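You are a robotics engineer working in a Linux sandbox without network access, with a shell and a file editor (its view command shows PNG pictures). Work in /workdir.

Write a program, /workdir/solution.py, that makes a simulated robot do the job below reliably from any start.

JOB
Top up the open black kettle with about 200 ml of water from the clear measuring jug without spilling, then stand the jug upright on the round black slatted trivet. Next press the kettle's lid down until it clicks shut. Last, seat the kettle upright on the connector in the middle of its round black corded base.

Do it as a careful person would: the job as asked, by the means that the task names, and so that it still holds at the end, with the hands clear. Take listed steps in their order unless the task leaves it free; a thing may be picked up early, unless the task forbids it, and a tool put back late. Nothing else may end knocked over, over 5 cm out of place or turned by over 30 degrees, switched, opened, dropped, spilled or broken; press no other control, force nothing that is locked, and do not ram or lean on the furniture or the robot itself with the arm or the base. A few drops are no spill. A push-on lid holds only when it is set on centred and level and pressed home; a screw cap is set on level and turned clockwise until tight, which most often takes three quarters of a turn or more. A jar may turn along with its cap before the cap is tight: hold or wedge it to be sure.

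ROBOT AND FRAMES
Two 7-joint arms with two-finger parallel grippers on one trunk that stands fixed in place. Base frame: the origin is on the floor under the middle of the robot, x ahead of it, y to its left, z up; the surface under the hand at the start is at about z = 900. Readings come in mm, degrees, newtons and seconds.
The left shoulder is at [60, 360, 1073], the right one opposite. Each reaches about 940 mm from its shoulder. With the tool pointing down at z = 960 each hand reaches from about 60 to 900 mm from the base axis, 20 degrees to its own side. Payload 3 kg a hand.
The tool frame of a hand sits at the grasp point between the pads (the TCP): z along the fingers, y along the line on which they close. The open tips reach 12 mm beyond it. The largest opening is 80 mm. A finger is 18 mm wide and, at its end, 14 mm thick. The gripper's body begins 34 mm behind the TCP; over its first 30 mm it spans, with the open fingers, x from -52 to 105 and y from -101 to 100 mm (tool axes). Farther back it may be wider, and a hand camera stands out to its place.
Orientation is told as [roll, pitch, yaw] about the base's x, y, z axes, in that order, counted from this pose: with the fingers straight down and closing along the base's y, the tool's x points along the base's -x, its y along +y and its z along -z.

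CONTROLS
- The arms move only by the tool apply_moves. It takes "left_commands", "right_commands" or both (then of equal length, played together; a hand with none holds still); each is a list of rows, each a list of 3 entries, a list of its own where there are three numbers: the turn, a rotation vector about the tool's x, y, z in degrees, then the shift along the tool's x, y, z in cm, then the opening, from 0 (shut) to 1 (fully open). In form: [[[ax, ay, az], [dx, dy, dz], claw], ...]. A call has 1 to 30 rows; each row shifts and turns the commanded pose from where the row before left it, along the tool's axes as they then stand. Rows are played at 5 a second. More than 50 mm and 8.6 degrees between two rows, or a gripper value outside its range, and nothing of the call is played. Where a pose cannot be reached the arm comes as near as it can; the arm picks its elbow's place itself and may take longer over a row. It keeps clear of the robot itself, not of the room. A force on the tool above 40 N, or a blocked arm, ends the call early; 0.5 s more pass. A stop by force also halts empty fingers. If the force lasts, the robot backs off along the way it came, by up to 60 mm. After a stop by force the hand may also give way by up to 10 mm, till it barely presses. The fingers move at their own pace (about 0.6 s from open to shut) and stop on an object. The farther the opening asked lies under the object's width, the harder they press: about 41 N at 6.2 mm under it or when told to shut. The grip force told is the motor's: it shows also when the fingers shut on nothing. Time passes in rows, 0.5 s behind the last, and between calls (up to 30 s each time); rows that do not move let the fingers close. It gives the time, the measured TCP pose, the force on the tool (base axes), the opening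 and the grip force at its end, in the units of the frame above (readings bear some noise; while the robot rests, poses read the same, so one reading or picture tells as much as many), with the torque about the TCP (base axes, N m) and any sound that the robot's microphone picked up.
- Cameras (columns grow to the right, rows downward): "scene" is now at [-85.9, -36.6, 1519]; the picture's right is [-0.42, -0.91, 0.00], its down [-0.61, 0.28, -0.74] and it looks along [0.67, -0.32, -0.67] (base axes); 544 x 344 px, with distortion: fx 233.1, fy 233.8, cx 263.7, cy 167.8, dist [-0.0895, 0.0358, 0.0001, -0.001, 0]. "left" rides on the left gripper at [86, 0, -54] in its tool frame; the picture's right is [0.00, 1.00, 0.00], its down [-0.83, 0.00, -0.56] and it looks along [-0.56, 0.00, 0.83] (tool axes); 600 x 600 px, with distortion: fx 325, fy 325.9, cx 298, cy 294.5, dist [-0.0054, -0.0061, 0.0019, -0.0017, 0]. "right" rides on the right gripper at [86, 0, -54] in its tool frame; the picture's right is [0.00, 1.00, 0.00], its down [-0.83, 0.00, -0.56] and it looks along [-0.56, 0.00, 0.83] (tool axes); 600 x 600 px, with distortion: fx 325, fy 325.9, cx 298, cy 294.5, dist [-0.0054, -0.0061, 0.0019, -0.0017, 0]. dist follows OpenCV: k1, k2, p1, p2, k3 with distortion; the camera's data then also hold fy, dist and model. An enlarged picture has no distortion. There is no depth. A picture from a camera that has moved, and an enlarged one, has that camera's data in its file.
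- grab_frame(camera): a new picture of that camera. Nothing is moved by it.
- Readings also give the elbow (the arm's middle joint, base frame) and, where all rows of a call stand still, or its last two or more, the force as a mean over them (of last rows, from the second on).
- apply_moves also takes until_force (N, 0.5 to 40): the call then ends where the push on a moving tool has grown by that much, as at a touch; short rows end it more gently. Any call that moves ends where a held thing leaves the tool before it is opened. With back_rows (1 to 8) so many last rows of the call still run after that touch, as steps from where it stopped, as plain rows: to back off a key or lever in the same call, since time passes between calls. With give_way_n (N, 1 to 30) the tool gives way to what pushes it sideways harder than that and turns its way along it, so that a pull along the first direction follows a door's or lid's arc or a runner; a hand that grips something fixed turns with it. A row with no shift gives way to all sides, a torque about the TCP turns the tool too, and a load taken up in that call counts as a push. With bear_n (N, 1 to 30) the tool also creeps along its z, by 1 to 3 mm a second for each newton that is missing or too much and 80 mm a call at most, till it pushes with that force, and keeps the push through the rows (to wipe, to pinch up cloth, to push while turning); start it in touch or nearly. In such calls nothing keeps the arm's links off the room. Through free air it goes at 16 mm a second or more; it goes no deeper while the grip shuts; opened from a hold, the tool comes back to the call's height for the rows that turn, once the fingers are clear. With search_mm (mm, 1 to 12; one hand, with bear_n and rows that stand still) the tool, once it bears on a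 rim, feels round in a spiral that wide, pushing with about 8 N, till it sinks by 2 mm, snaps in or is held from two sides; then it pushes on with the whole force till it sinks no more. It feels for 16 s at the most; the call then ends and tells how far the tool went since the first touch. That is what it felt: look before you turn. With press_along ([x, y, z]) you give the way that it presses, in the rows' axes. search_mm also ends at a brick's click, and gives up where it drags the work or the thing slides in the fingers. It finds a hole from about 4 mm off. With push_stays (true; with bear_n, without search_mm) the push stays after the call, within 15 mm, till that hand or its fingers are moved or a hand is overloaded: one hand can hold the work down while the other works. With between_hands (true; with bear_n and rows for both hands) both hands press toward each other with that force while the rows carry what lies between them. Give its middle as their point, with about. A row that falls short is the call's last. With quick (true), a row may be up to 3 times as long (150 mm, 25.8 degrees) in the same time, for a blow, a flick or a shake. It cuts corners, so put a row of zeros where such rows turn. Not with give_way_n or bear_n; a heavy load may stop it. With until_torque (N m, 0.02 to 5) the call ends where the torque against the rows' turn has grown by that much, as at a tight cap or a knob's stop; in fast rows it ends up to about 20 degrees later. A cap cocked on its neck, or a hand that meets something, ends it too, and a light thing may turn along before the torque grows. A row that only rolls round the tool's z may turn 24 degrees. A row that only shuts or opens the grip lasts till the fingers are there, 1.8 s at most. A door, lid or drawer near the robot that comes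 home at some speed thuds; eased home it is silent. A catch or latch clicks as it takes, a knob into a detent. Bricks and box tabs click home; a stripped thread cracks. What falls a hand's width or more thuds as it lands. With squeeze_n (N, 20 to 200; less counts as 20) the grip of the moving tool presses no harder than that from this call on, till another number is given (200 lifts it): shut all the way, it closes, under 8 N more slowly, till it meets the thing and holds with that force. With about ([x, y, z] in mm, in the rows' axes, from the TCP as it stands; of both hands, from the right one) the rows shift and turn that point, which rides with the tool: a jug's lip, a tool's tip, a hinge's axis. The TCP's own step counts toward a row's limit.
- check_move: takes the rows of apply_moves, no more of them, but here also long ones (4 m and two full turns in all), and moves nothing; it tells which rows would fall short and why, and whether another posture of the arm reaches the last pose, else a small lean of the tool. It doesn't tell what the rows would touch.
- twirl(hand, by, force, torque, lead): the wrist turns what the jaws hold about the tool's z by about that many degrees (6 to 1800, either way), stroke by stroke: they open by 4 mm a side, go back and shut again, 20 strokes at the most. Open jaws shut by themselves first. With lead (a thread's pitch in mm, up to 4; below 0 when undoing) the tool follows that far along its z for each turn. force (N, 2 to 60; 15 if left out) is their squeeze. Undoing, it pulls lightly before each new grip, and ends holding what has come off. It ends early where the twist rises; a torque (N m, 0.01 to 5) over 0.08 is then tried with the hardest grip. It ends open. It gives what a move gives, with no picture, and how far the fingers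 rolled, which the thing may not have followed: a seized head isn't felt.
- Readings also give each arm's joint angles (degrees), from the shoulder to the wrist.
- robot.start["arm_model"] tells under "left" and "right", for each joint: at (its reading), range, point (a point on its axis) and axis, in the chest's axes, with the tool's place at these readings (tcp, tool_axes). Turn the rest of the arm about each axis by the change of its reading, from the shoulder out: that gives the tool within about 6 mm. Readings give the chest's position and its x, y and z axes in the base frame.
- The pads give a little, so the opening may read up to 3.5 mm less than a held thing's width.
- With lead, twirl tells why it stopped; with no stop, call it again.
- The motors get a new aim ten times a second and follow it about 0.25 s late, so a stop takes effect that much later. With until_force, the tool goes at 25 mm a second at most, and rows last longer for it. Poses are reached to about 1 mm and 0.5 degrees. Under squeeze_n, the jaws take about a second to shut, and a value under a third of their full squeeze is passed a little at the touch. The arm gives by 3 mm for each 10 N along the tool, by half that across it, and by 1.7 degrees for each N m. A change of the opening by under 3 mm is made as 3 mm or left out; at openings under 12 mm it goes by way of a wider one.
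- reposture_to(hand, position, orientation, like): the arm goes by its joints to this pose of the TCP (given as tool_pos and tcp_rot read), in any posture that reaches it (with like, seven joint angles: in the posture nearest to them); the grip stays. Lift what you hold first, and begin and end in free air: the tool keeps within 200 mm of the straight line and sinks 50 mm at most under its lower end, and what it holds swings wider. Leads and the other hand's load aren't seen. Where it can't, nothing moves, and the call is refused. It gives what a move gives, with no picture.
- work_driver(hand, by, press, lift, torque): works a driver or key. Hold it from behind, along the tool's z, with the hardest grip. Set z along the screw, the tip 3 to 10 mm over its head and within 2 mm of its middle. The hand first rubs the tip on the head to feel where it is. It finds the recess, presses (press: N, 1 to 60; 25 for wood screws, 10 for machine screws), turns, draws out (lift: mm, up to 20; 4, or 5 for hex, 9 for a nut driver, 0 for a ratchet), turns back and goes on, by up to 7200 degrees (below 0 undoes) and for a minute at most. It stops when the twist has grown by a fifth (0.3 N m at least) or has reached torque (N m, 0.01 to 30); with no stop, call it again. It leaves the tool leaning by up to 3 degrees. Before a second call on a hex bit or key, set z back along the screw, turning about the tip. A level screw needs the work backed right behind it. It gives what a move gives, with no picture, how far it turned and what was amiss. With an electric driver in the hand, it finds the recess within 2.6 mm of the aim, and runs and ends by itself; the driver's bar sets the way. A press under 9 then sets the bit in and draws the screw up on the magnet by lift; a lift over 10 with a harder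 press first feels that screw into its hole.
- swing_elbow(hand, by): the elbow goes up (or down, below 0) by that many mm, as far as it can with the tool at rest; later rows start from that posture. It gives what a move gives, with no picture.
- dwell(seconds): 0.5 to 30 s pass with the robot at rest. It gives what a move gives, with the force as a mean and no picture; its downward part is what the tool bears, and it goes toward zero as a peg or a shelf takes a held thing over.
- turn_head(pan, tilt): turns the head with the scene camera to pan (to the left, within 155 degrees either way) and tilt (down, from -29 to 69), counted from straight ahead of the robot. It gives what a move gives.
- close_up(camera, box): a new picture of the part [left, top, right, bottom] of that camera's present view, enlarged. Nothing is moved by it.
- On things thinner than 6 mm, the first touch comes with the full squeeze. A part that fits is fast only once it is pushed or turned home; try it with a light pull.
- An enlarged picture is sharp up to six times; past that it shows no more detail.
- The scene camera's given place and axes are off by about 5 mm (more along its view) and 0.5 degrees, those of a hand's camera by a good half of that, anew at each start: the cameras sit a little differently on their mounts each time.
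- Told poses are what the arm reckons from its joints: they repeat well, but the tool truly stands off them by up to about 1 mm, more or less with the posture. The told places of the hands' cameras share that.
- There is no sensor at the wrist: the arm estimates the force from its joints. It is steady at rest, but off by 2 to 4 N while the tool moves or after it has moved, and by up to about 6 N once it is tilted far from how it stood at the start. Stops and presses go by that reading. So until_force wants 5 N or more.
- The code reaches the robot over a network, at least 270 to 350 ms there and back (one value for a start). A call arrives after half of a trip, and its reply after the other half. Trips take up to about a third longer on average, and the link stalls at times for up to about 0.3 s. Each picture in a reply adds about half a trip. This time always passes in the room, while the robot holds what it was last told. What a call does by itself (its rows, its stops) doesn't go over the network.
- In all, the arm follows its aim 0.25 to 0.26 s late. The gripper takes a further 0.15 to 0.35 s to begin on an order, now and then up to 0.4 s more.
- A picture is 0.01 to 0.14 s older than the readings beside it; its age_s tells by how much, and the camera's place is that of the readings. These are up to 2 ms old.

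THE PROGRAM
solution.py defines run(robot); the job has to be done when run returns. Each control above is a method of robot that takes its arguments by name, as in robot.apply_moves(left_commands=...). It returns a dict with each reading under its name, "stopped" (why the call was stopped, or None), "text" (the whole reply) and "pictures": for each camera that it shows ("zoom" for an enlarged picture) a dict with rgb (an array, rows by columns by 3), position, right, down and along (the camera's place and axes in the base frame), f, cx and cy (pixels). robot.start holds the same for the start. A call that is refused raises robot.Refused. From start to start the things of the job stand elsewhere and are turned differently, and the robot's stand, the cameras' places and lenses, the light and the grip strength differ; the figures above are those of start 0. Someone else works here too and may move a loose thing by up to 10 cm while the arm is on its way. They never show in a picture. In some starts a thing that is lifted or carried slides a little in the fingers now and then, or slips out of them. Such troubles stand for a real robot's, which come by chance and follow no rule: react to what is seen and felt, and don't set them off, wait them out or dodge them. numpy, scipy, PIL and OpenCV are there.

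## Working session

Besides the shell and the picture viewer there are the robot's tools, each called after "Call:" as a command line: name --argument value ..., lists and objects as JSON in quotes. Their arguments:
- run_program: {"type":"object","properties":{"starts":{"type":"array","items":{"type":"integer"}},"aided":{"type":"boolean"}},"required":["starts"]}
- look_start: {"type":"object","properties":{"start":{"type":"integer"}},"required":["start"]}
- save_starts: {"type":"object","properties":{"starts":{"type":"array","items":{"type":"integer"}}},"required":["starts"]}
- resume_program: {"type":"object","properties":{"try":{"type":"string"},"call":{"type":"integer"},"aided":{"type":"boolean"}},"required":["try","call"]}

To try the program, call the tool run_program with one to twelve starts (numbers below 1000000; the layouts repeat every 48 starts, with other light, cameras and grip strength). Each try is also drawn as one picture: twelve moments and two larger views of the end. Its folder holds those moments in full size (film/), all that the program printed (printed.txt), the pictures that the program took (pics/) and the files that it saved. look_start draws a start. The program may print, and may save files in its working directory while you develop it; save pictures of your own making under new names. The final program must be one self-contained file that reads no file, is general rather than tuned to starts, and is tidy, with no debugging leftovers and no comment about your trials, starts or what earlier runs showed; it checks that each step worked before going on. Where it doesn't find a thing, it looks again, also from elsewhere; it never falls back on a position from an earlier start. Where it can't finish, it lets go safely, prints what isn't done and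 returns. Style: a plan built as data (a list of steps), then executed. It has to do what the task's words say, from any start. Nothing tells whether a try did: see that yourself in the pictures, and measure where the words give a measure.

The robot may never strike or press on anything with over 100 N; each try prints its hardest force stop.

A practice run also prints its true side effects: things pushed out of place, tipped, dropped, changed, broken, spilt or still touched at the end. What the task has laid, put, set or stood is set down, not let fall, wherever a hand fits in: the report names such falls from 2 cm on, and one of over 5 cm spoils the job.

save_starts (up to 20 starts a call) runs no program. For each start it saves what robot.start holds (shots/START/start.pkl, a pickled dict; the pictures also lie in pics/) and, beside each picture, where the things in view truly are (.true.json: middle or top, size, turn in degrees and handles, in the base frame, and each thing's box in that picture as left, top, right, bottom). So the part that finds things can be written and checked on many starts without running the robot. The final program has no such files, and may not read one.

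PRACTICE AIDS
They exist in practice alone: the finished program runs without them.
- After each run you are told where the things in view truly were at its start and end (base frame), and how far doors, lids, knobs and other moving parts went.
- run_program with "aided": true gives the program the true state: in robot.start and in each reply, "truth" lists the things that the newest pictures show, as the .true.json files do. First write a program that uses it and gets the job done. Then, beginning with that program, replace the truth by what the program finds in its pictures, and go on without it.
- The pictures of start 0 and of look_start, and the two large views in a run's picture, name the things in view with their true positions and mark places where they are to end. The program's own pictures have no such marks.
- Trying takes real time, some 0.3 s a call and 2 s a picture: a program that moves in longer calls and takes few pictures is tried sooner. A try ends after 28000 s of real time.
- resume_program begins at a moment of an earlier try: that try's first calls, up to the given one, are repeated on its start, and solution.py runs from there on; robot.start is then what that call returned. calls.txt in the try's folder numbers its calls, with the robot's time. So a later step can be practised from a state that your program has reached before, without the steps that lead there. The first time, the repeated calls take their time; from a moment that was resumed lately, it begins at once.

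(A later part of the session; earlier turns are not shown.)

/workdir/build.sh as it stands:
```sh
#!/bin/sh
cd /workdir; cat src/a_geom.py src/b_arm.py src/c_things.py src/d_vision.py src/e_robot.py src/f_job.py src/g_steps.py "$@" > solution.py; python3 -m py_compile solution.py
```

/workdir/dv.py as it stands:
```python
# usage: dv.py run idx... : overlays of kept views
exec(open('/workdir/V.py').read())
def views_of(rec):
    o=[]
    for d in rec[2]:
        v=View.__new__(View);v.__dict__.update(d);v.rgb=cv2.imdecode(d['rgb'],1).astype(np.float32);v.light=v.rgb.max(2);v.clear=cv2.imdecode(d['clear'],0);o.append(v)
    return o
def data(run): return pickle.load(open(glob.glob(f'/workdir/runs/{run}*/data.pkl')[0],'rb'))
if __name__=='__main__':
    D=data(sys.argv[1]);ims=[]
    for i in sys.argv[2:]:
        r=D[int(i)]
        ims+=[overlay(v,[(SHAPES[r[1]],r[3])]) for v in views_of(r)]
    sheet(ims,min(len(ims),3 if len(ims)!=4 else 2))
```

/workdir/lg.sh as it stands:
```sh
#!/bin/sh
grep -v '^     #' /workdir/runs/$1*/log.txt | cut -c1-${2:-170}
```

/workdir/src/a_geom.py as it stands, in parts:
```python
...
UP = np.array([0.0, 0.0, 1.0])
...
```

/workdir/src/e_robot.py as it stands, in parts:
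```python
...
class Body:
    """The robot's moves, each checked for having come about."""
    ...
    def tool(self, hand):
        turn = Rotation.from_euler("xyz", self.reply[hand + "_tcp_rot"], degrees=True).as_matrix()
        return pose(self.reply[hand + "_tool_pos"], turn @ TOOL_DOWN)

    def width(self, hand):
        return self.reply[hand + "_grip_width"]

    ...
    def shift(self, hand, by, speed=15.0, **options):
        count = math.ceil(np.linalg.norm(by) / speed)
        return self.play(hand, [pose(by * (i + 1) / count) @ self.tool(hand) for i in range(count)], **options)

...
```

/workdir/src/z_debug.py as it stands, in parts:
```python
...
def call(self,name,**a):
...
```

View /workdir/runs/024_start4/film.png

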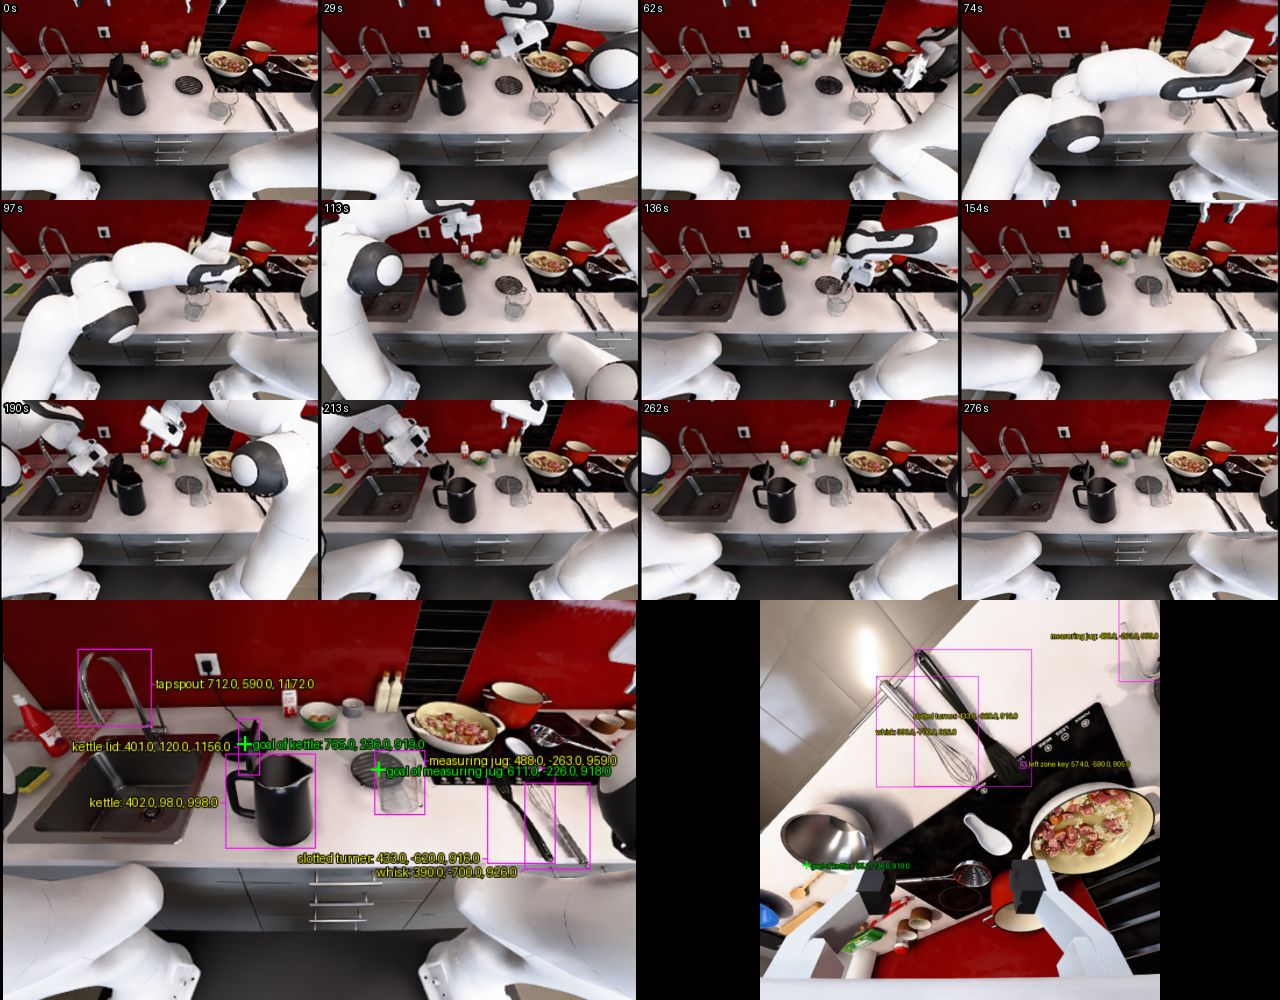

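```bash
cd /workdir && ls runs/024_start4 runs/024_start4/pics | head -80; sed -n 38,58p runs/024_start4/calls.txt | cut -c1-260
```

```text
runs/024_start4:
calls.txt
data.pkl
film
film.png
log.txt
pics
printed.txt
solution.py
zoom.pkl

runs/024_start4/pics:
000_left.json
000_left.png
000_right.json
000_right.png
000_scene.json
000_scene.png
004_right.json
004_right.png
005_left.json
005_left.png
010_right.json
010_right.png
011_zoom.json
011_zoom.png
018_right.json
018_right.png
019_zoom.json
019_zoom.png
032_left.json
032_left.png
047_right.json
047_right.png
058_right.json
058_right.png
065_right.json
065_right.png
068_left.json
068_left.png
078_right.json
078_right.png
079_left.json
079_left.png
084_right.json
084_right.png
085_left.json
085_left.png
093_left.json
093_left.png
095_right.json
095_right.png
105_left.json
105_left.png
113_right.json
113_right.png
114_left.json
114_left.png
119_right.json
119_right.png
120_left.json
120_left.png
125_right.json
125_right.png
126_left.json
126_left.png
132_right.json
132_right.png
133_left.json
133_left.png
38 112.7 s reposture_to
39 115.4 s reposture_to
40 118.0 s reposture_to
41 119.8 s reposture_to
42 121.9 s reposture_to
43 124.1 s reposture_to
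44 125.2 s reposture_to
45 125.5 s grab_frame
46 129.1 s apply_moves
47 130.9 s apply_moves
48 133.6 s apply_moves
49 136.4 s dwell
50 136.8 s grab_frame
51 141.2 s reposture_to
52 142.2 s reposture_to
53 142.6 s grab_frame
54 145.4 s apply_moves
55 147.3 s apply_moves
56 149.1 s apply_moves
57 151.0 s reposture_to
58 152.1 s reposture_to
```

```bash
cd /workdir && ./lg.sh 024_start9 180 | cut -c1-175 | grep -v 'search hob'
```

```text
== find the jug, the kettle, the trivet and the base t 0.0 call 0
  search open kettle [476.9  65.4 -86.7] 0.88 330 | [476.9  65.4 -86.7] 0.87 330 err [-1.4 -1.1  0.3]
  search jug [ 352. -286. -114.] 0.92 100 | [ 352.  -286.1 -113.7] 0.92 100 err [-0.3 -2.2  0. ]
  search trivet [ 549.4 -263.5   -0. ] 0.99 141 | [760.9 174.2   0. ] 0.70 87 err [-0.6 -1.5 -0. ]
  search base [768.1 173.4  -0. ] 0.84 89 | [768.3 173.4   0. ] 0.84 89 err [-2.9 -1.6 -0. ]
== ref t 4.7 call 6
REFEREE ['263 0.18', '256 0.23']
== pour 200 ml from the jug into the kettle t 40.8 call 16
  search jug [ 352.1 -284.5  -75.4] 0.93 208 | [ 351.7 -284.5 -149.5] 0.86 209 err [-0.2 -0.7 38.6]
  confirmed jug [ 351.9 -284.5  900.  -114.     0. ] true [ 352.3 -283.8  900.  -114.     0. ]
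  took jug 21.8 40.0 F [0.5, 0.4, -6.6]
  let go [ 349.1 -284.   903.3  -14.1   -1. ] F [0.2, -1.2, -0.9] call 31
  watch right jug [ 296. -496. 1300.] 6.6s
  search jug [ 351.9 -284.5  -13.4] 0.94 62 | [ 351.9 -284.6  -13.8] 0.92 62 err [-0.1 -1.3  0.6]
  slid ('jug', 'left', [78.0, 0.0, 129.0], [0.0, 0.0, -1.0], 'ease 6.6 cost 0.7', [352.0, -286.0, 960.0, -14.0, 0.0]) to [ 352. -286.  900.  -14.    0.] is [ 351.9 -284.5  900
  arranged ['jug', 'kettle'] 174.3s ('jug', 'right', [77.0, 0.0, 129.0], [-0.3, 0.0, -1.0], 'ease 13.7 cost 3.0', [518.0, -244.0, 965.0, 148.0, 0.0])
  search jug [ 352.2 -282.8   -7.2] 0.94 188 | [ 352.2 -282.9  -51.1] 0.93 187 err [0.3 0.4 6.8]
  confirmed jug [ 352.2 -282.8  900.   -13.4   -0. ] true [ 352.  -283.3  900.   -14.     0. ]
  took jug 21.8 39.9 F [-0.5, -0.3, -5.7]
  in_hand jug [ 351.7 -283.3  941.3  -13.3   -0.3] roll -0.1 0.74 moved [ 0.3  0.   0.6 -0.  -0.3  0. ] true [ 351.9 -283.5  940.   -13.     0. ]
  water 256 0.37 in 170..600 ['261 0.40', '256 0.35'] free 256 0.37
  watch left kettle [ 567.  254. 1171.] 23.6s
  stays kettle True [476.5  66.5 -86.6] true [478.4  66.5 900.  -87.    0. ]
  advanced [ 310.    78.3 1104.7 -176.5   19.7] [  39.  -11.   20.  103.    8.   90. -125.] w 21.8
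  stays kettle True [476.4  66.5 -86.5] true [478.4  66.5 900.  -87.    0. ]
  in_hand jug [ 304.9   77.9 1104.  -176.5   21.4] roll -0.0 0.90 moved [ 0.7 -0.  -0.   0.   1.7 -0. ] true [ 333.5   78.8 1077.  -177.    22. ]
  in_hand jug [ 300.1   77.6 1102.  -176.3   43.7] roll -0.1 0.95 moved [-0.4  0.  -0.1  0.  -0.2 -0. ] true [ 354.5   80.1 1052.  -176.    45. ]
  in_hand jug [ 299.4   76.3 1107.8 -176.3   50.3] roll -0.2 0.95 moved [ 0.5  0.   0.4  0.   0.1 -0. ] true [ 360.5   80.1 1051.  -176.    51. ]
  in_hand jug [ 305.9   76.8 1132.1 -176.7   61.2] roll -0.0 0.87 moved [ 15.4   0.  -12.1  -0.  -13.3  -0. ] true [ 378.5   80.8 1081.  -177.    75. ]
  in_hand jug [ 299.5   76.5 1159.2 -176.9   77.6] roll 0.1 0.99 moved [-0.4  0.   0.1  0.  -0.4  0. ] true [ 353.6   78.4 1104.     6.    91. ]
  advanced [ 354.5 -282.1  941.1   63.9    0.2] [  3. -37.  18. 150.  10.  68. -50.] w 21.8
  in_hand jug [ 351.5 -288.7  939.6   63.9   -9.2] roll -0.3 0.62 moved [ 18.1  -0.  -10.3  -0.   -9.3   0. ] true [ 355.2 -279.9  925.    64.    14. ]
  water 29 0.00 in 6..106 ['29 0.00'] free 661 0.02
== stand the jug on the trivet t 220.3 call 72
  watch left trivet [ 662.   53. 1075.] 6.8s
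  stays trivet True [ 549.2 -262.    -0. ] true [ 550. -262.  909.    0.    0.]
  advanced [ 549.2 -262.4  957.8   83.4   -0. ] [  3.  -9.  11. 123.   9.  64. -74.] w 21.8
  stays trivet True [ 549.4 -262.     0. ] true [ 550. -262.  909.    0.    0.]
  in_hand jug [ 549.2 -262.9  958.5   83.4    0.6] roll 0.1 0.89 moved [-1.9  0.   1.4  0.   0.6 -0. ] true [ 548.1 -265.4  936.    83.    23. ]
  in_hand jug [ 549.  -261.2  942.    83.4    0.7] roll 0.2 0.94 moved [-1.3 -0.   0.6 -0.   0.5 -0. ] true [ 548.1 -263.4  920.    83.    23. ]
  let go [ 550.2 -263.   918.9   83.4   -0.8] F [-0.3, 0.4, 3.3] call 81
  search jug [ 549.3 -273.3  107.6] 0.90 246 | [ 549.4 -273.3   53.9] 0.89 246 err [-0.1  2.1 23.6]
  confirmed jug [ 549.3 -273.3  918.    83.4    0. ] true [ 549.4 -275.4  918.    84.     0. ]
== press the kettle's lid shut t 240.9 call 85
   ! posture off [  5.2  -4.9  30.3  94.1   2.5  90.1 -99.6] [10.2  0.4 -9.5 -0.  -1.2 -0.1  0.4]
   ! posture off [  5.2  -4.9  30.3  94.1   2.5  90.1 -99.6] [10.2  0.4 -9.5  0.1 -1.1 -0.1  0.6]
  watch left kettle [ 424.  269. 1171.] 8.3s
  search open kettle [478.2  67.6 -87.3] 0.77 535 | [477.8  67.1 -45.6] 0.44 526 err [-0.1  1.1 -0.3]
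  confirmed kettle [478.2  67.6 900.  -87.2   0. ] true [478.4  66.5 900.  -87.    0. ]
   ! apply_moves None ['heard: click']
   ! apply_moves stopped in row 15 (right hand): the force on the tool changed by as much as was asked; the commanded pose now lies on the row's line, as far along as the tool
  let go  F [-0.2, 1.4, -1.0] call 99
== seat the kettle on its base t 281.9 call 101
  watch left base [ 682.  298. 1122.] 5.6s
  search base [769.5 176.6   0. ] 0.94 129 | [751.6 174.5   0. ] 0.33 136 err [-1.5  1.6  0. ]
  watch left kettle [ 426.  270. 1171.] 6.1s
  search shut kettle [477.7  66.6 -23.9] 0.75 206 | [477.7  66.7 -62.5] 0.71 192 err [-0.6  0.2 63.1]
  watch right kettle [ 423. -109. 1203.] 7.3s
  search shut kettle [478.3  67.3 -87.1] 0.78 707 | [478.5  67.4  87.3] 0.54 520 err [-0.   0.8 -0.1]
  confirmed kettle [478.4  67.5 900.  -23.3  -0. ] true [478.4  66.5 900.  -87.    0. ]
TROUBLE the fingers missed the kettle's handle call 121
  let go  F [-0.1, 0.8, -3.3] call 121
  search shut kettle [478.7  65.1 -87.7] 0.88 355 | [479.2  64.5  85.3] 0.59 283 err [ 0.4 -1.4 -0.7]
  search base [768.9 172.9   0. ] 0.97 106 | [768.6 173.    0. ] 0.97 106 err [-2.1 -2.1  0. ]
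== seat the kettle on its base t 337.8 call 134
  watch left base [ 739.  227. 1164.] 5.1s
  search base [772.  175.5   0. ] 0.99 138 | [812.2  68.5  -0. ] 0.18 127 err [1.  0.5 0. ]
  watch left kettle [ 600.  196. 1209.] 2.4s
  search shut kettle [475.1  63.9 -86.6] 0.75 185 | [ 477.5   66.8 -127.9] 0.54 205 err [-3.2 -2.6  0.4]
  arranged ['kettle'] 0.5s ('kettle', 'left', [88.0, 0.0, 179.0], [-0.3, 0.9, 0.0], 'ease 15.4 cost 0.5', [712.0, 176.0, 916.0, -111.0, 0.0])
   ! posture off [128.  -67.8 -33.5  86.8 -26.4 143.4 -63.5] [-22.8  14.2  -6.5   2.8   8.   -8.6 -22.6]
  watch right kettle [ 565. -124. 1170.] 5.4s
  search shut kettle [478.1  67.1 -87.4] 0.69 470 | [478.2  65.5  96.6] 0.55 394 err [-0.3  0.7 -0.4]
  confirmed kettle [478.   67.1 900.  -87.4   0. ] true [478.4  66.5 900.  -87.    0. ]
  took kettle 24.7 39.6 F [-1.2, 2.1, -17.1]
  in_hand kettle [480.   68.  940.4 -87.4  -0.7] roll 0.1 0.85 moved [-0.9  0.  -0.9  0.   0.1 -0. ] true [479.4  67.5 938.  -87.    2. ]
  watch right base [ 770. -160. 1074.] 5.0s
  stays base True [771.6 171.1   0. ] true [771. 175. 917.   0.   0.]
  advanced [ 769.4  171.9  956.2 -111.1    0.1] [  33.   14.   -8.  109. -141.   39. -120.] w 24.7
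  stays base True [771.6 171.1   0. ] true [771. 175. 911.   0.   0.]
  in_hand kettle [ 770.7  172.3  956.2 -111.1    0. ] roll -0.7 0.73 moved [ 0.5  0.  -1.3 -0.   0.   0. ] true [ 770.8  171.6  954.  -110.     1. ]
  in_hand kettle [ 772.4  171.7  940.5 -111.    -0.3] roll 0.4 0.72 moved [ 0.9  0.   0.7 -0.   0.2 -0. ] true [ 770.8  170.6  937.  -110.     2. ]
   ! apply_moves stopped in row 14 (left hand): the force on the tool changed by as much as was asked; the commanded pose now lies on the row's line, as far along as the tool 
  let go [ 773.3  171.3  916.7 -111.1   -0.4] F [2.8, 0.8, -10.3] call 167
  search shut kettle [ 774.3  173.3 -110.2] 0.64 411 | [773.9 164.6  90.7] 0.54 393 err [1.1 2.9 0.8]
  confirmed kettle [ 774.3  173.2  916.5 -110.7    0. ] true [ 773.3  170.4  916.  -111.     0. ]
== ref t 403.6 call 171
REFEREE ['22 0.09']
== take the hands clear t 411.7 call 175
end t 429.2
```

```bash
cd /workdir && ./lg.sh 024_start10 180 | cut -c1-175 | grep -v 'search hob' | sed -n '1,22p;36,100p'
```

```text
== find the jug, the kettle, the trivet and the base t 0.0 call 0
  search open kettle [424.4  80.2 -40.6] 0.93 344 | [428.7  87.1 -44.8] 0.60 339 err [ 1.2 -1.4  0.4]
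  search jug [ 366.  -219.5   70.8] 0.99 121 | [ 366.  -219.4   69.7] 0.98 122 err [ 1.3 -0.9  0.8]
  search trivet [ 630.8 -210.4   -0. ] 0.99 123 | [923.1 257.6  -0. ] 0.82 74 err [ 0.8 -2.4 -0. ]
  search base [932.1 259.8  -0. ] 0.97 76 | [932.1 259.9  -0. ] 0.97 76 err [ 1.1 -4.2 -0. ]
== ref t 4.0 call 5
REFEREE ['289 0.21', '291 0.18']
== pour 200 ml from the jug into the kettle t 41.7 call 16
  arranged ['jug', 'kettle'] 1.2s ('jug', 'right', [77.0, 0.0, 129.0], [-0.3, 0.0, -1.0], 'ease 8.7 cost 2.4', [596.0, -197.0, 965.0, 159.0, 0.0])
  search jug [ 365.1 -218.    92.2] 0.87 194 | [ 365.1 -218.    66.2] 0.85 193 err [ 0.4  0.6 22.2]
  confirmed jug [ 365.1 -218.   900.    70.9    0. ] true [ 364.7 -218.6  900.    70.     0. ]
  took jug 21.9 25.2 F [0.9, -1.6, -5.6]
  in_hand jug [ 374.9 -187.   925.5   70.8   13.5] roll 0.1 0.87 moved [ 0.6 -0.  -0.1 -0.  13.2  0. ] true [ 369.  -204.7  908.    71.    13. ]
  water 287 0.41 in 170..600 ['289 0.40', '283 0.41'] free 287 0.41
  watch left kettle [ 434.  258. 1208.] 16.4s
  stays kettle True [424.2  80.8 -41.3] true [423.2  81.7 900.  -41.    0. ]
  advanced [ 269.9    2.4 1103.5 -145.9   20. ] [ -29.   68.  137.  121.  -52.  111. -105.] w 21.9
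  stays kettle True [424.4  80.9 -41.7] true [423.2  81.7 900.  -41.    0. ]
  in_hand jug [ 264.6   -1.2 1102.4 -145.9   22.2] roll -0.3 0.93 moved [ 0.6  0.  -0.1  0.   2.2 -0. ] true [ 289.9   13.7 1075.  -146.    22. ]
  in_hand jug [ 263.4   -5.3 1103.5 -146.3   44.1] roll 0.3 0.92 moved [-0.1  0.  -0.3  0.   0.5 -0. ] true [ 309.9   25.7 1053.  -146.    44. ]
  in_hand jug [ 264.5   -3.9 1106.3 -145.7   49.7] roll -0.1 0.96 moved [ 0.2  0.   0.2  0.  -0.7  0. ] true [ 315.9   29.7 1051.  -146.    50. ]
  in_hand jug [ 260.2   -5.7 1143.9 -145.8   71.6] roll -0.1 0.95 moved [-0.2  0.   0.2 -0.   0.  -0. ] true [ 326.9   37.7 1075.  -146.    71. ]
  confirmed jug [ 631.7 -206.8  918.    93.7    0. ] true [ 632.1 -207.5  918.    94.     0. ]
== press the kettle's lid shut t 161.2 call 67
  watch left kettle [ 494.  245. 1209.] 5.8s
  search open kettle [423.4  82.6 -40.8] 0.79 550 | [424.2  82.4  59.6] 0.44 507 err [0.2 0.9 0.2]
  confirmed kettle [423.5  82.5 900.  -40.8   0. ] true [423.2  81.7 900.  -41.    0. ]
   ! apply_moves None ['heard: click']
   ! apply_moves stopped in row 15 (right hand): the force on the tool changed by as much as was asked; the commanded pose now lies on the row's line, as far along as the tool
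  let go  F [0.0, -0.6, 0.0] call 80
== seat the kettle on its base t 197.3 call 82
  watch left base [ 787.  299. 1122.] 7.7s
  search base [930.1 262.7   0. ] 0.89 131 | [953.4 295.3   0. ] 0.37 120 err [-0.9 -1.3  0. ]
  watch left kettle [ 433.  260. 1208.] 7.0s
  search shut kettle [424.3  79.6 -40.8] 0.81 195 | [424.   80.1 -72.3] 0.66 200 err [ 1.1 -2.1  0.2]
  arranged ['kettle'] 0.5s ('kettle', 'left', [88.0, 0.0, 179.0], [-0.3, 0.9, 0.0], 'ease 15.4 cost 0.9', [871.0, 253.0, 916.0, -101.0, 0.0])
  watch right kettle [ 552. -143. 1298.] 9.4s
  search shut kettle [422.   80.6 -40.1] 0.60 372 | [418.8  83.9 141.7] 0.45 339 err [-1.2 -1.1  0.9]
  confirmed kettle [422.2  80.4 900.  -40.2  -0. ] true [423.2  81.7 900.  -41.    0. ]
  took kettle 28.1 25.1 F [3.5, -0.2, -12.3]
  in_hand kettle [430.1  69.2 941.  -40.6  -0.4] roll -0.1 0.67 moved [-11.7  -0.    8.6  -0.   -0.7   0. ] true [433.2  76.7 916.  -41.    9. ]
  watch right base [ 804. -225. 1110.] 17.2s
  stays base True [930.1 262.7   0. ] true [931. 264. 917.   0.   0.]
  advanced [ 930.7  262.9  956.7 -100.7   -0.3] [   5.   42.   11.   69. -133.   33. -140.] w 29.2
  stays base True [930.1 262.7   0. ] true [931. 264. 911.   0.   0.]
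  in_hand kettle [ 942.7  239.7  950.3 -101.1    5.7] roll 5.4 0.59 moved [-1.1  0.   1.9 -3.  -0.1  7.5] true [936.9 259.1 921.  -99.   13. ]
  in_hand kettle [928.7 261.9 941.4 -99.6   0.2] roll 0.5 0.68 moved [ 0.5  0.   0.2 -0.   1.8  0. ] true [931.4 267.2 915.  -98.   10. ]
   ! apply_moves stopped in row 11 (left hand): the force on the tool changed by as much as was asked; the commanded pose now lies on the row's line, as far along as the tool 
TROUBLE something is in the way under the kettle call 120
  advanced [421.7  82.3 941.  -87.7  -0.6] [  36.   -4.   30.  137.  -88.   85. -145.] w 28.1
  in_hand kettle [472.3 112.1 966.9 -87.  -10.9] roll 17.2 0.38 moved [ -1.5   3.8   0.1 -19.6   1.9  -4.2] true [ 446.5   80.8  895.  -102.    17. ]
  in_hand kettle [446.   75.7 921.4 -93.2   2.4] roll 1.2 0.55 moved [  1.8  -0.  -15.9  -0.   -6.7  -0. ] true [ 446.7   82.3  896.  -106.    12. ]
   ! apply_moves stopped in row 14 (left hand): the force on the tool changed by as much as was asked; the commanded pose now lies on the row's line, as far along as the tool 
  let go [424.3  88.1 896.7 -94.   -1.9] F [2.9, -1.2, 1.6] call 128
  search shut kettle [ 428.4   93.5 -105.3] 0.91 327 | [428.4  93.1  70.2] 0.62 273 err [ 1.2 -1.9 -0.3]
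  search base [932.1 260.5  -0. ] 0.99 84 | [932.1 260.4  -0. ] 0.99 84 err [ 1.1 -3.5 -0. ]
== seat the kettle on its base t 309.2 call 140
  watch left base [ 806.  215. 1133.] 6.4s
  search base [930.3 261.9   0. ] 0.96 132 | [969.4 253.6  -0. ] 0.29 118 err [-0.7 -2.1  0. ]
  watch left kettle [ 339.   61. 1264.] 4.9s
  search shut kettle [ 428.    94.1 -105. ] 0.84 318 | [428.2  93.3  55.7] 0.68 195 err [ 0.9 -1.3  0. ]
  arranged ['kettle'] 0.7s ('kettle', 'left', [88.0, 0.0, 179.0], [-0.3, 0.9, 0.0], 'ease 15.4 cost 0.8', [871.0, 257.0, 916.0, -105.0, 0.0])
  watch right kettle [ 448.  -19. 1254.] 4.0s
  search shut kettle [ 426.7   95.  -105. ] 0.71 466 | [427.1  95.   81.7] 0.54 400 err [-0.4 -0.5 -0. ]
  confirmed kettle [ 426.8   95.   900.  -105.     0. ] true [ 427.2   95.4  900.  -105.     0. ]
  took kettle 28.1 24.5 F [3.2, -2.0, -11.4]
  in_hand kettle [ 421.    66.6  930.8 -105.6    9.8] roll 0.3 0.68 moved [ 1.5  3.9 -1.2  3.  -0.6  9. ] true [ 425.2   83.4  911.  -105.    10. ]
  watch right base [ 837.  -41. 1111.] 11.7s
  stays base True [931.9 263.6   0. ] true [931. 264. 917.   0.   0.]
   ! apply_moves stopped in row 23 (left hand): the force on the tool passed its limit at 40 N (the readings are from after the stop); the commanded pose is now the measured o
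TROUBLE the left hand was stopped: stopped in row 23 (left hand): the force on the tool passed its limit at 40 N (the readings are from after the stop); the commanded pose is 
  advanced [428.   98.6 942.8 -93.9  -1.1] [  45.   -4.   23.  141.  -95.   88. -142.] w 26.7
  in_hand kettle [427.7  98.9 942.8 -94.6  -1.1] roll 0.0 0.52 moved [ 0.7  0.   0.9 -0.  -0.7  0. ] true [430.7  86.4 893.  -95.   16. ]
  in_hand kettle [426.8  95.6 928.7 -95.   -0.7] roll -0.1 0.53 moved [-0.1  0.  -0.1 -0.  -0.6  0. ] true [430.3  91.3 895.  -96.   10. ]
   ! apply_moves stopped in row 9 (left hand): the force on the tool changed by as much as was asked; the commanded pose now lies on the row's line, as far along as the tool g
  let go [425.9  90.4 902.1 -95.1   1.3] F [3.1, -2.8, -1.7] call 176
  search shut kettle [ 433.3   96.7 -100.3] 0.90 324 | [433.3  96.6  73.3] 0.62 265 err [ 1.9 -1.4 -0.3]
  search base [960.9 279.3   0. ] 0.90 79 | [961.  279.4   0. ] 0.90 79 err [ 0.9 -3.7  0. ]
== seat the kettle on its base t 399.4 call 188
  watch left base [ 835.  234. 1133.] 6.2s
  search base [958.9 281.    0. ] 0.84 132 | [963.  319.2   0. ] 0.23 124 err [-1.1 -2.   0. ]
  watch left kettle [ 555.  227. 1208.] 6.9s
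  search shut kettle [ 432.8   96.8 -100.1] 0.80 184 | [431.9  95.6  44.7] 0.62 247 err [ 1.3 -1.2 -0.1]
  arranged ['kettle'] 0.7s ('kettle', 'left', [88.0, 0.0, 179.0], [-0.6, 0.8, 0.0], 'ease 7.1 cost 0.8', [900.0, 268.0, 916.0, -112.0, 0.0])
  watch right kettle [ 453.  -17. 1254.] 4.5s
  search shut kettle [ 432.1   97.9 -100. ] 0.77 456 | [431.9  97.4 110.1] 0.67 410 err [ 0.7 -0.1  0. ]
  confirmed kettle [432.1  97.9 900.  -99.9  -0. ] true [ 431.5   98.   900.  -100.     0. ]
```

```bash
cd /workdir && grep -A1 'in_hand jug' runs/024_start9/log.txt | grep '#' | head -12; python3 dv.py 024_start9 11 12 13 14 15 16
```

```text
     #8 call 47
     #9 call 55
     #10 call 57
     #11 call 59
     #12 call 62
     #13 call 65
     #14 call 72
     #15 call 77
     #16 call 79
```

View /workdir/v/m.png

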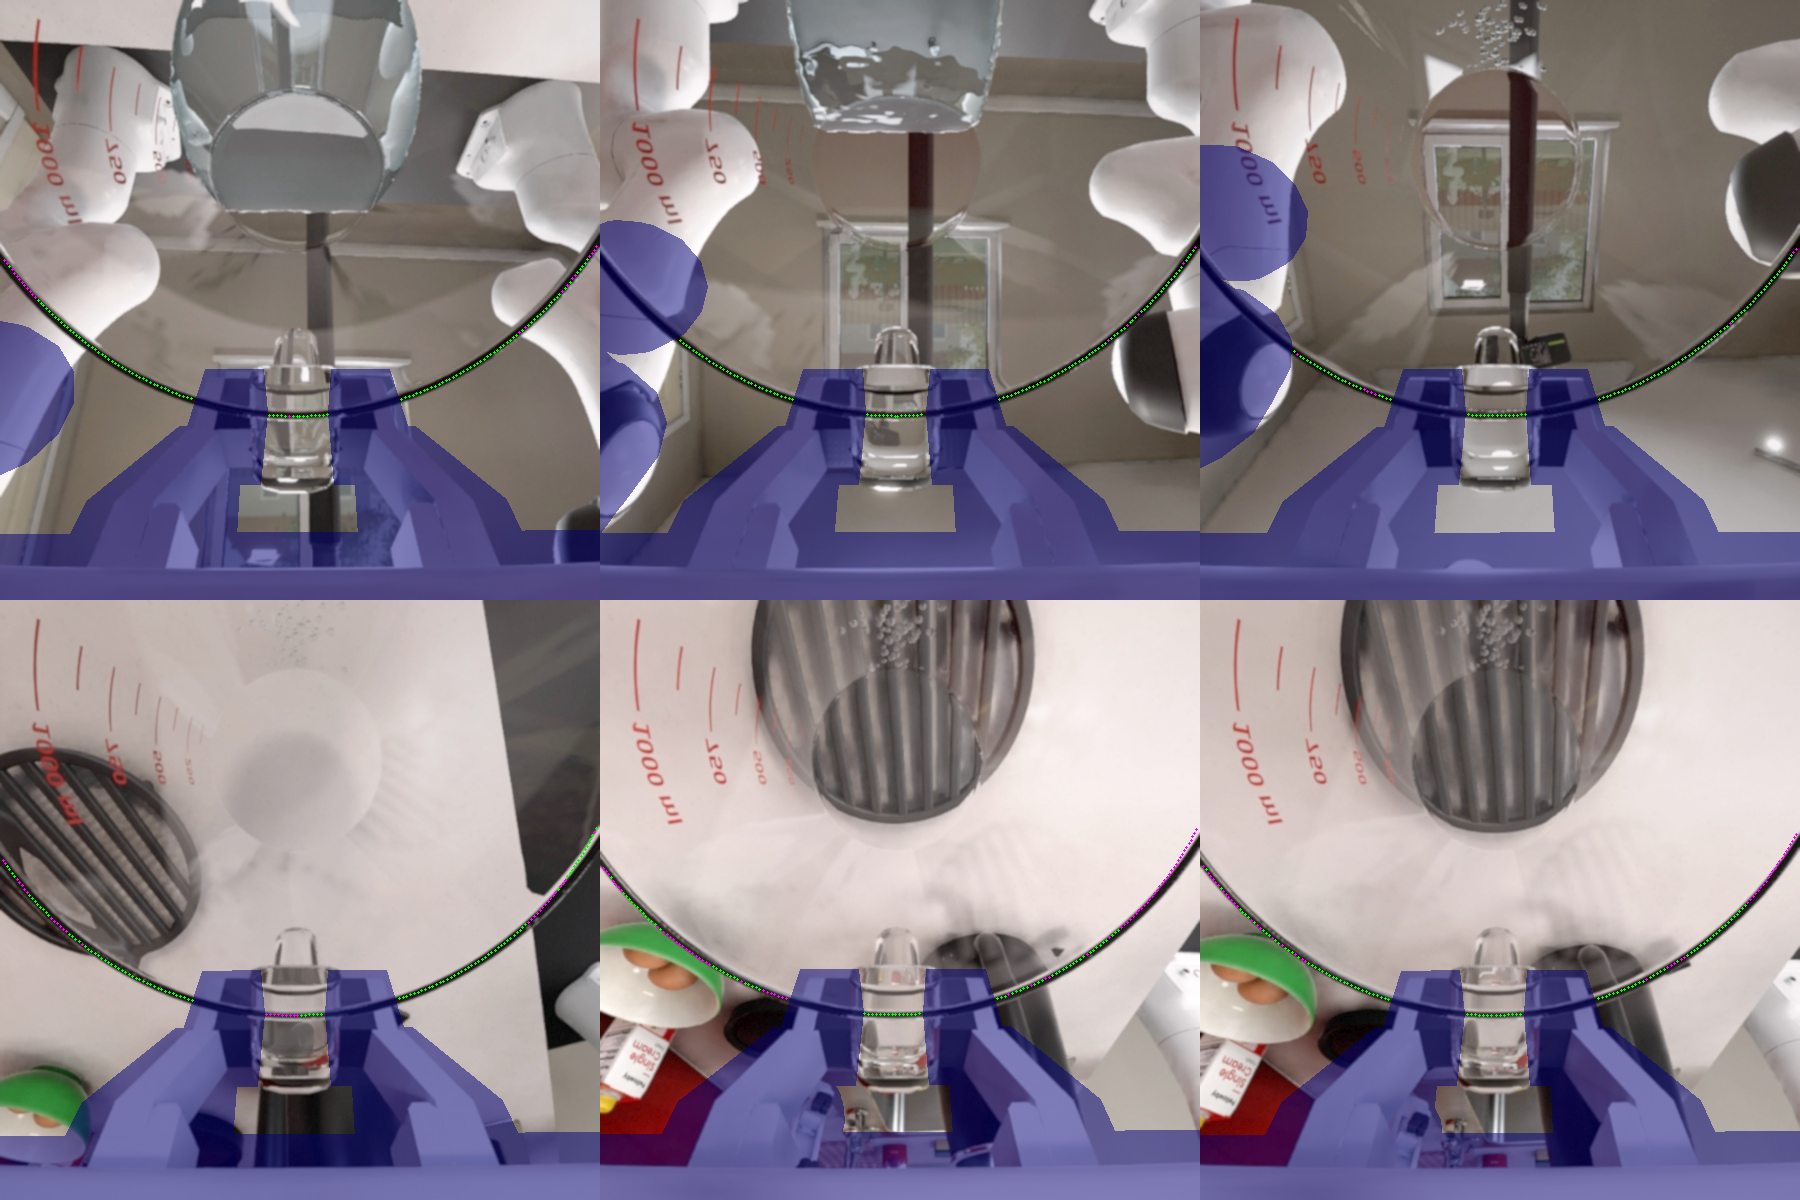

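```bash
cd /workdir && ls runs/024_start4/film; python3 - <<'E'
import cv2,numpy as np
p='/workdir/runs/024_start4/pics/'
ims=[cv2.imread(p+n+'.png') for n in('058_right','065_right','068_left')]
cv2.imwrite('/workdir/v/m.png',np.hstack(ims))
E
```

```text
00_0s.png
01_29s.png
02_62s.png
03_74s.png
04_97s.png
05_113s.png
06_136s.png
07_154s.png
08_190s.png
09_213s.png
10_262s.png
11_276s.png
```

View /workdir/v/m.png

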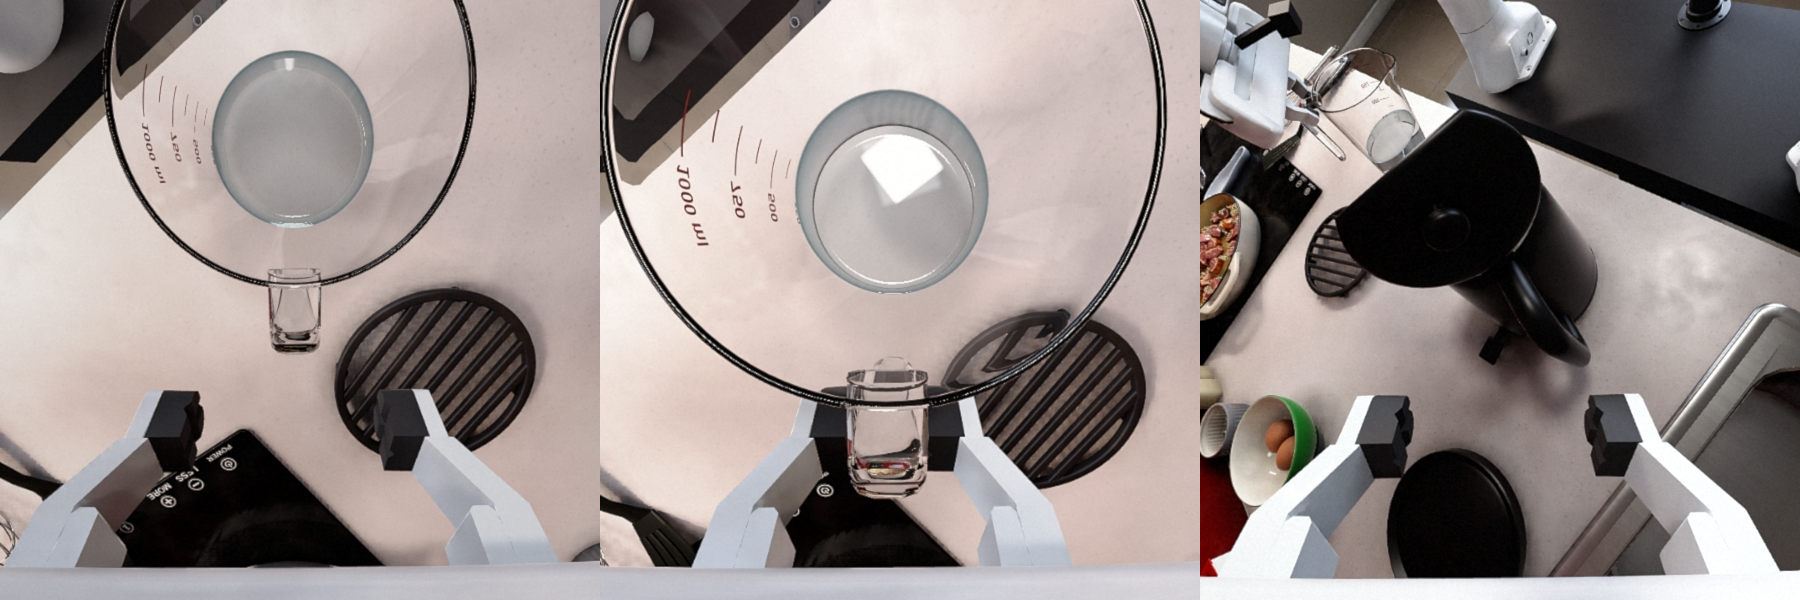

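```bash
cd /workdir && cat > /tmp/x.py <<'E'
def run(robot):
    b=Body(robot);b.claw['right']=0.0
    for i in range(16):
        try: b.shift('right',12*UP,12)
        except Trouble as e: print(e)
        r=b.call('grab_frame',camera='right');T=[t for t in r['truth'] if t['name']=='measuring jug']
        print(b.reply['t'],b.tool('right')[2,3],b.width('right'),b.reply['right_grasp_force'],b.reply['right_ft_force'],[(t['foot_top_z'],t['tilt']) for t in T])
        if b.width('right')<5: break
E
./build.sh /tmp/x.py
```

```text
(no output)
```

Call:
resume_program --try "runs/024_start4" --call 52 --aided true

```text
start 4: the program ran to its end; ended at 149 s after 8 calls; force stops 0; side effects: measuring jug was let fall 5 cm into its place; picture: runs/025_start4/film.png
truly, at the start (base frame, mm): measuring jug middle [371.0, -346.0, 972.0], turned -176.0 degrees; kettle middle [460.0, 153.0, 998.0], turned 69.0 degrees; trivet top [611.0, -226.0, 918.0], turned 112.0 degrees; kettle lid middle [467.0, 174.0, 1156.0], turned to 81.8 degrees (shut 0.0, open 82.0); kettle base top [755.0, 236.0, 917.0], turned -106.0 degrees
truly, at the end (base frame, mm): measuring jug middle [441.0, -256.0, 972.0], turned -27.0 degrees; kettle middle [460.0, 153.0, 998.0], turned 69.0 degrees; trivet top [611.0, -226.0, 918.0], turned 112.0 degrees; kettle lid middle [467.0, 174.0, 1156.0], turned to 81.8 degrees (shut 0.0, open 82.0); kettle base top [755.0, 236.0, 917.0], turned -106.0 degrees; trivet middle [611.0, -226.0, 909.0], turned 112.0 degrees; minus key middle [574.0, -485.0, 905.0], slid to -0.0 (shut 0.0, open 2.0); tap spout middle [712.0, 590.0, 1172.0], turned to 0.0 degrees (shut 0.0, open 60.0); plus key middle [574.0, -525.0,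 905.0], slid to -0.0 (shut 0.0, open 2.0); kettle base middle [755.0, 236.0, 911.0], turned -156.0 degrees; top drawer unit drawer middle [590.0, -100.0, 777.0], slid to 0.0 (shut 0.0, open 635.0); left zone key middle [574.0, -590.0, 905.0], slid to -0.0 (shut 0.0, open 2.0); slotted turner middle [433.0, -620.0, 916.0], turned 0.0 degrees; tap lever middle [790.0, 530.0, 972.0], turned to 0.0 degrees (shut 0.0, open 40.0)
truly, parts that move: kettle lid turns from 0 (shut) to 82 (open) degrees: 81.8 at the start, 81.8 to 81.8 on the way, 81.8 at the end; hob power key slides from 0 (shut) to 2 (open) mm: -0 at the start, -0 to -0 on the way, -0 at the end; minus key slides from 0 (shut) to 2 (open) mm: -0 at the start, -0 to -0 on the way, -0 at the end; plus key slides from 0 (shut) to 2 (open) mm: -0 at the start, -0 to -0 on the way, -0 at the end; top drawer unit drawer slides from 0 (shut) to 635 (open) mm: 0 at the start, 0 to 0 on the way, 0 at the end; kettle switch turns from 0 (shut) to 14 (open) degrees: 0 at the start, 0 to 0 on the way, 0 at the end; second drawer unit drawer slides from 0 (shut) to 635 (open) mm: 0 at the start, 0 to 0 on the way, 0 at the end; left zone key slides from 0 (shut) to 2 (open) mm: -0 at the start, -0 to -0 on the way, -0 at the end
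143.3 1079.9 21.8 27.9 [-0.4, -0.6, -4.9] [([924.0, 1101.0], 11)]
144.9 1093.0 21.8 28.2 [0.2, -1.1, -5.1] [([936.0, 1113.0], 11)]
146.4 1104.4 21.8 27.4 [1.5, -3.2, -3.3] [([947.0, 1124.0], 11)]
the right hand was stopped: stopped in row 1 (right hand): the held thing left the tool; the commanded pose is now the measured one
148.2 1116.6 0.0 20.8 [1.1, -1.8, 0.3] [([900.0, 1049.0], 1)]
```

```bash
cd /workdir && grep -A1 'in_hand kettle' runs/024_start10/log.txt | grep '#' | tr '\n' ' '; python3 dv.py 024_start10 $(grep -A1 'in_hand kettle' runs/024_start10/log.txt | grep '#' | head -3 | sed 's/.*#\([0-9]*\).*/\1/')
```

```text
     #20 call 106      #21 call 114      #22 call 117      #23 call 123      #24 call 126      #30 call 163      #31 call 171      #32 call 174      #38 call 209      #39 call 216      #40 call 219      #41 call 222      #42 call 228      #43 call 231 
```

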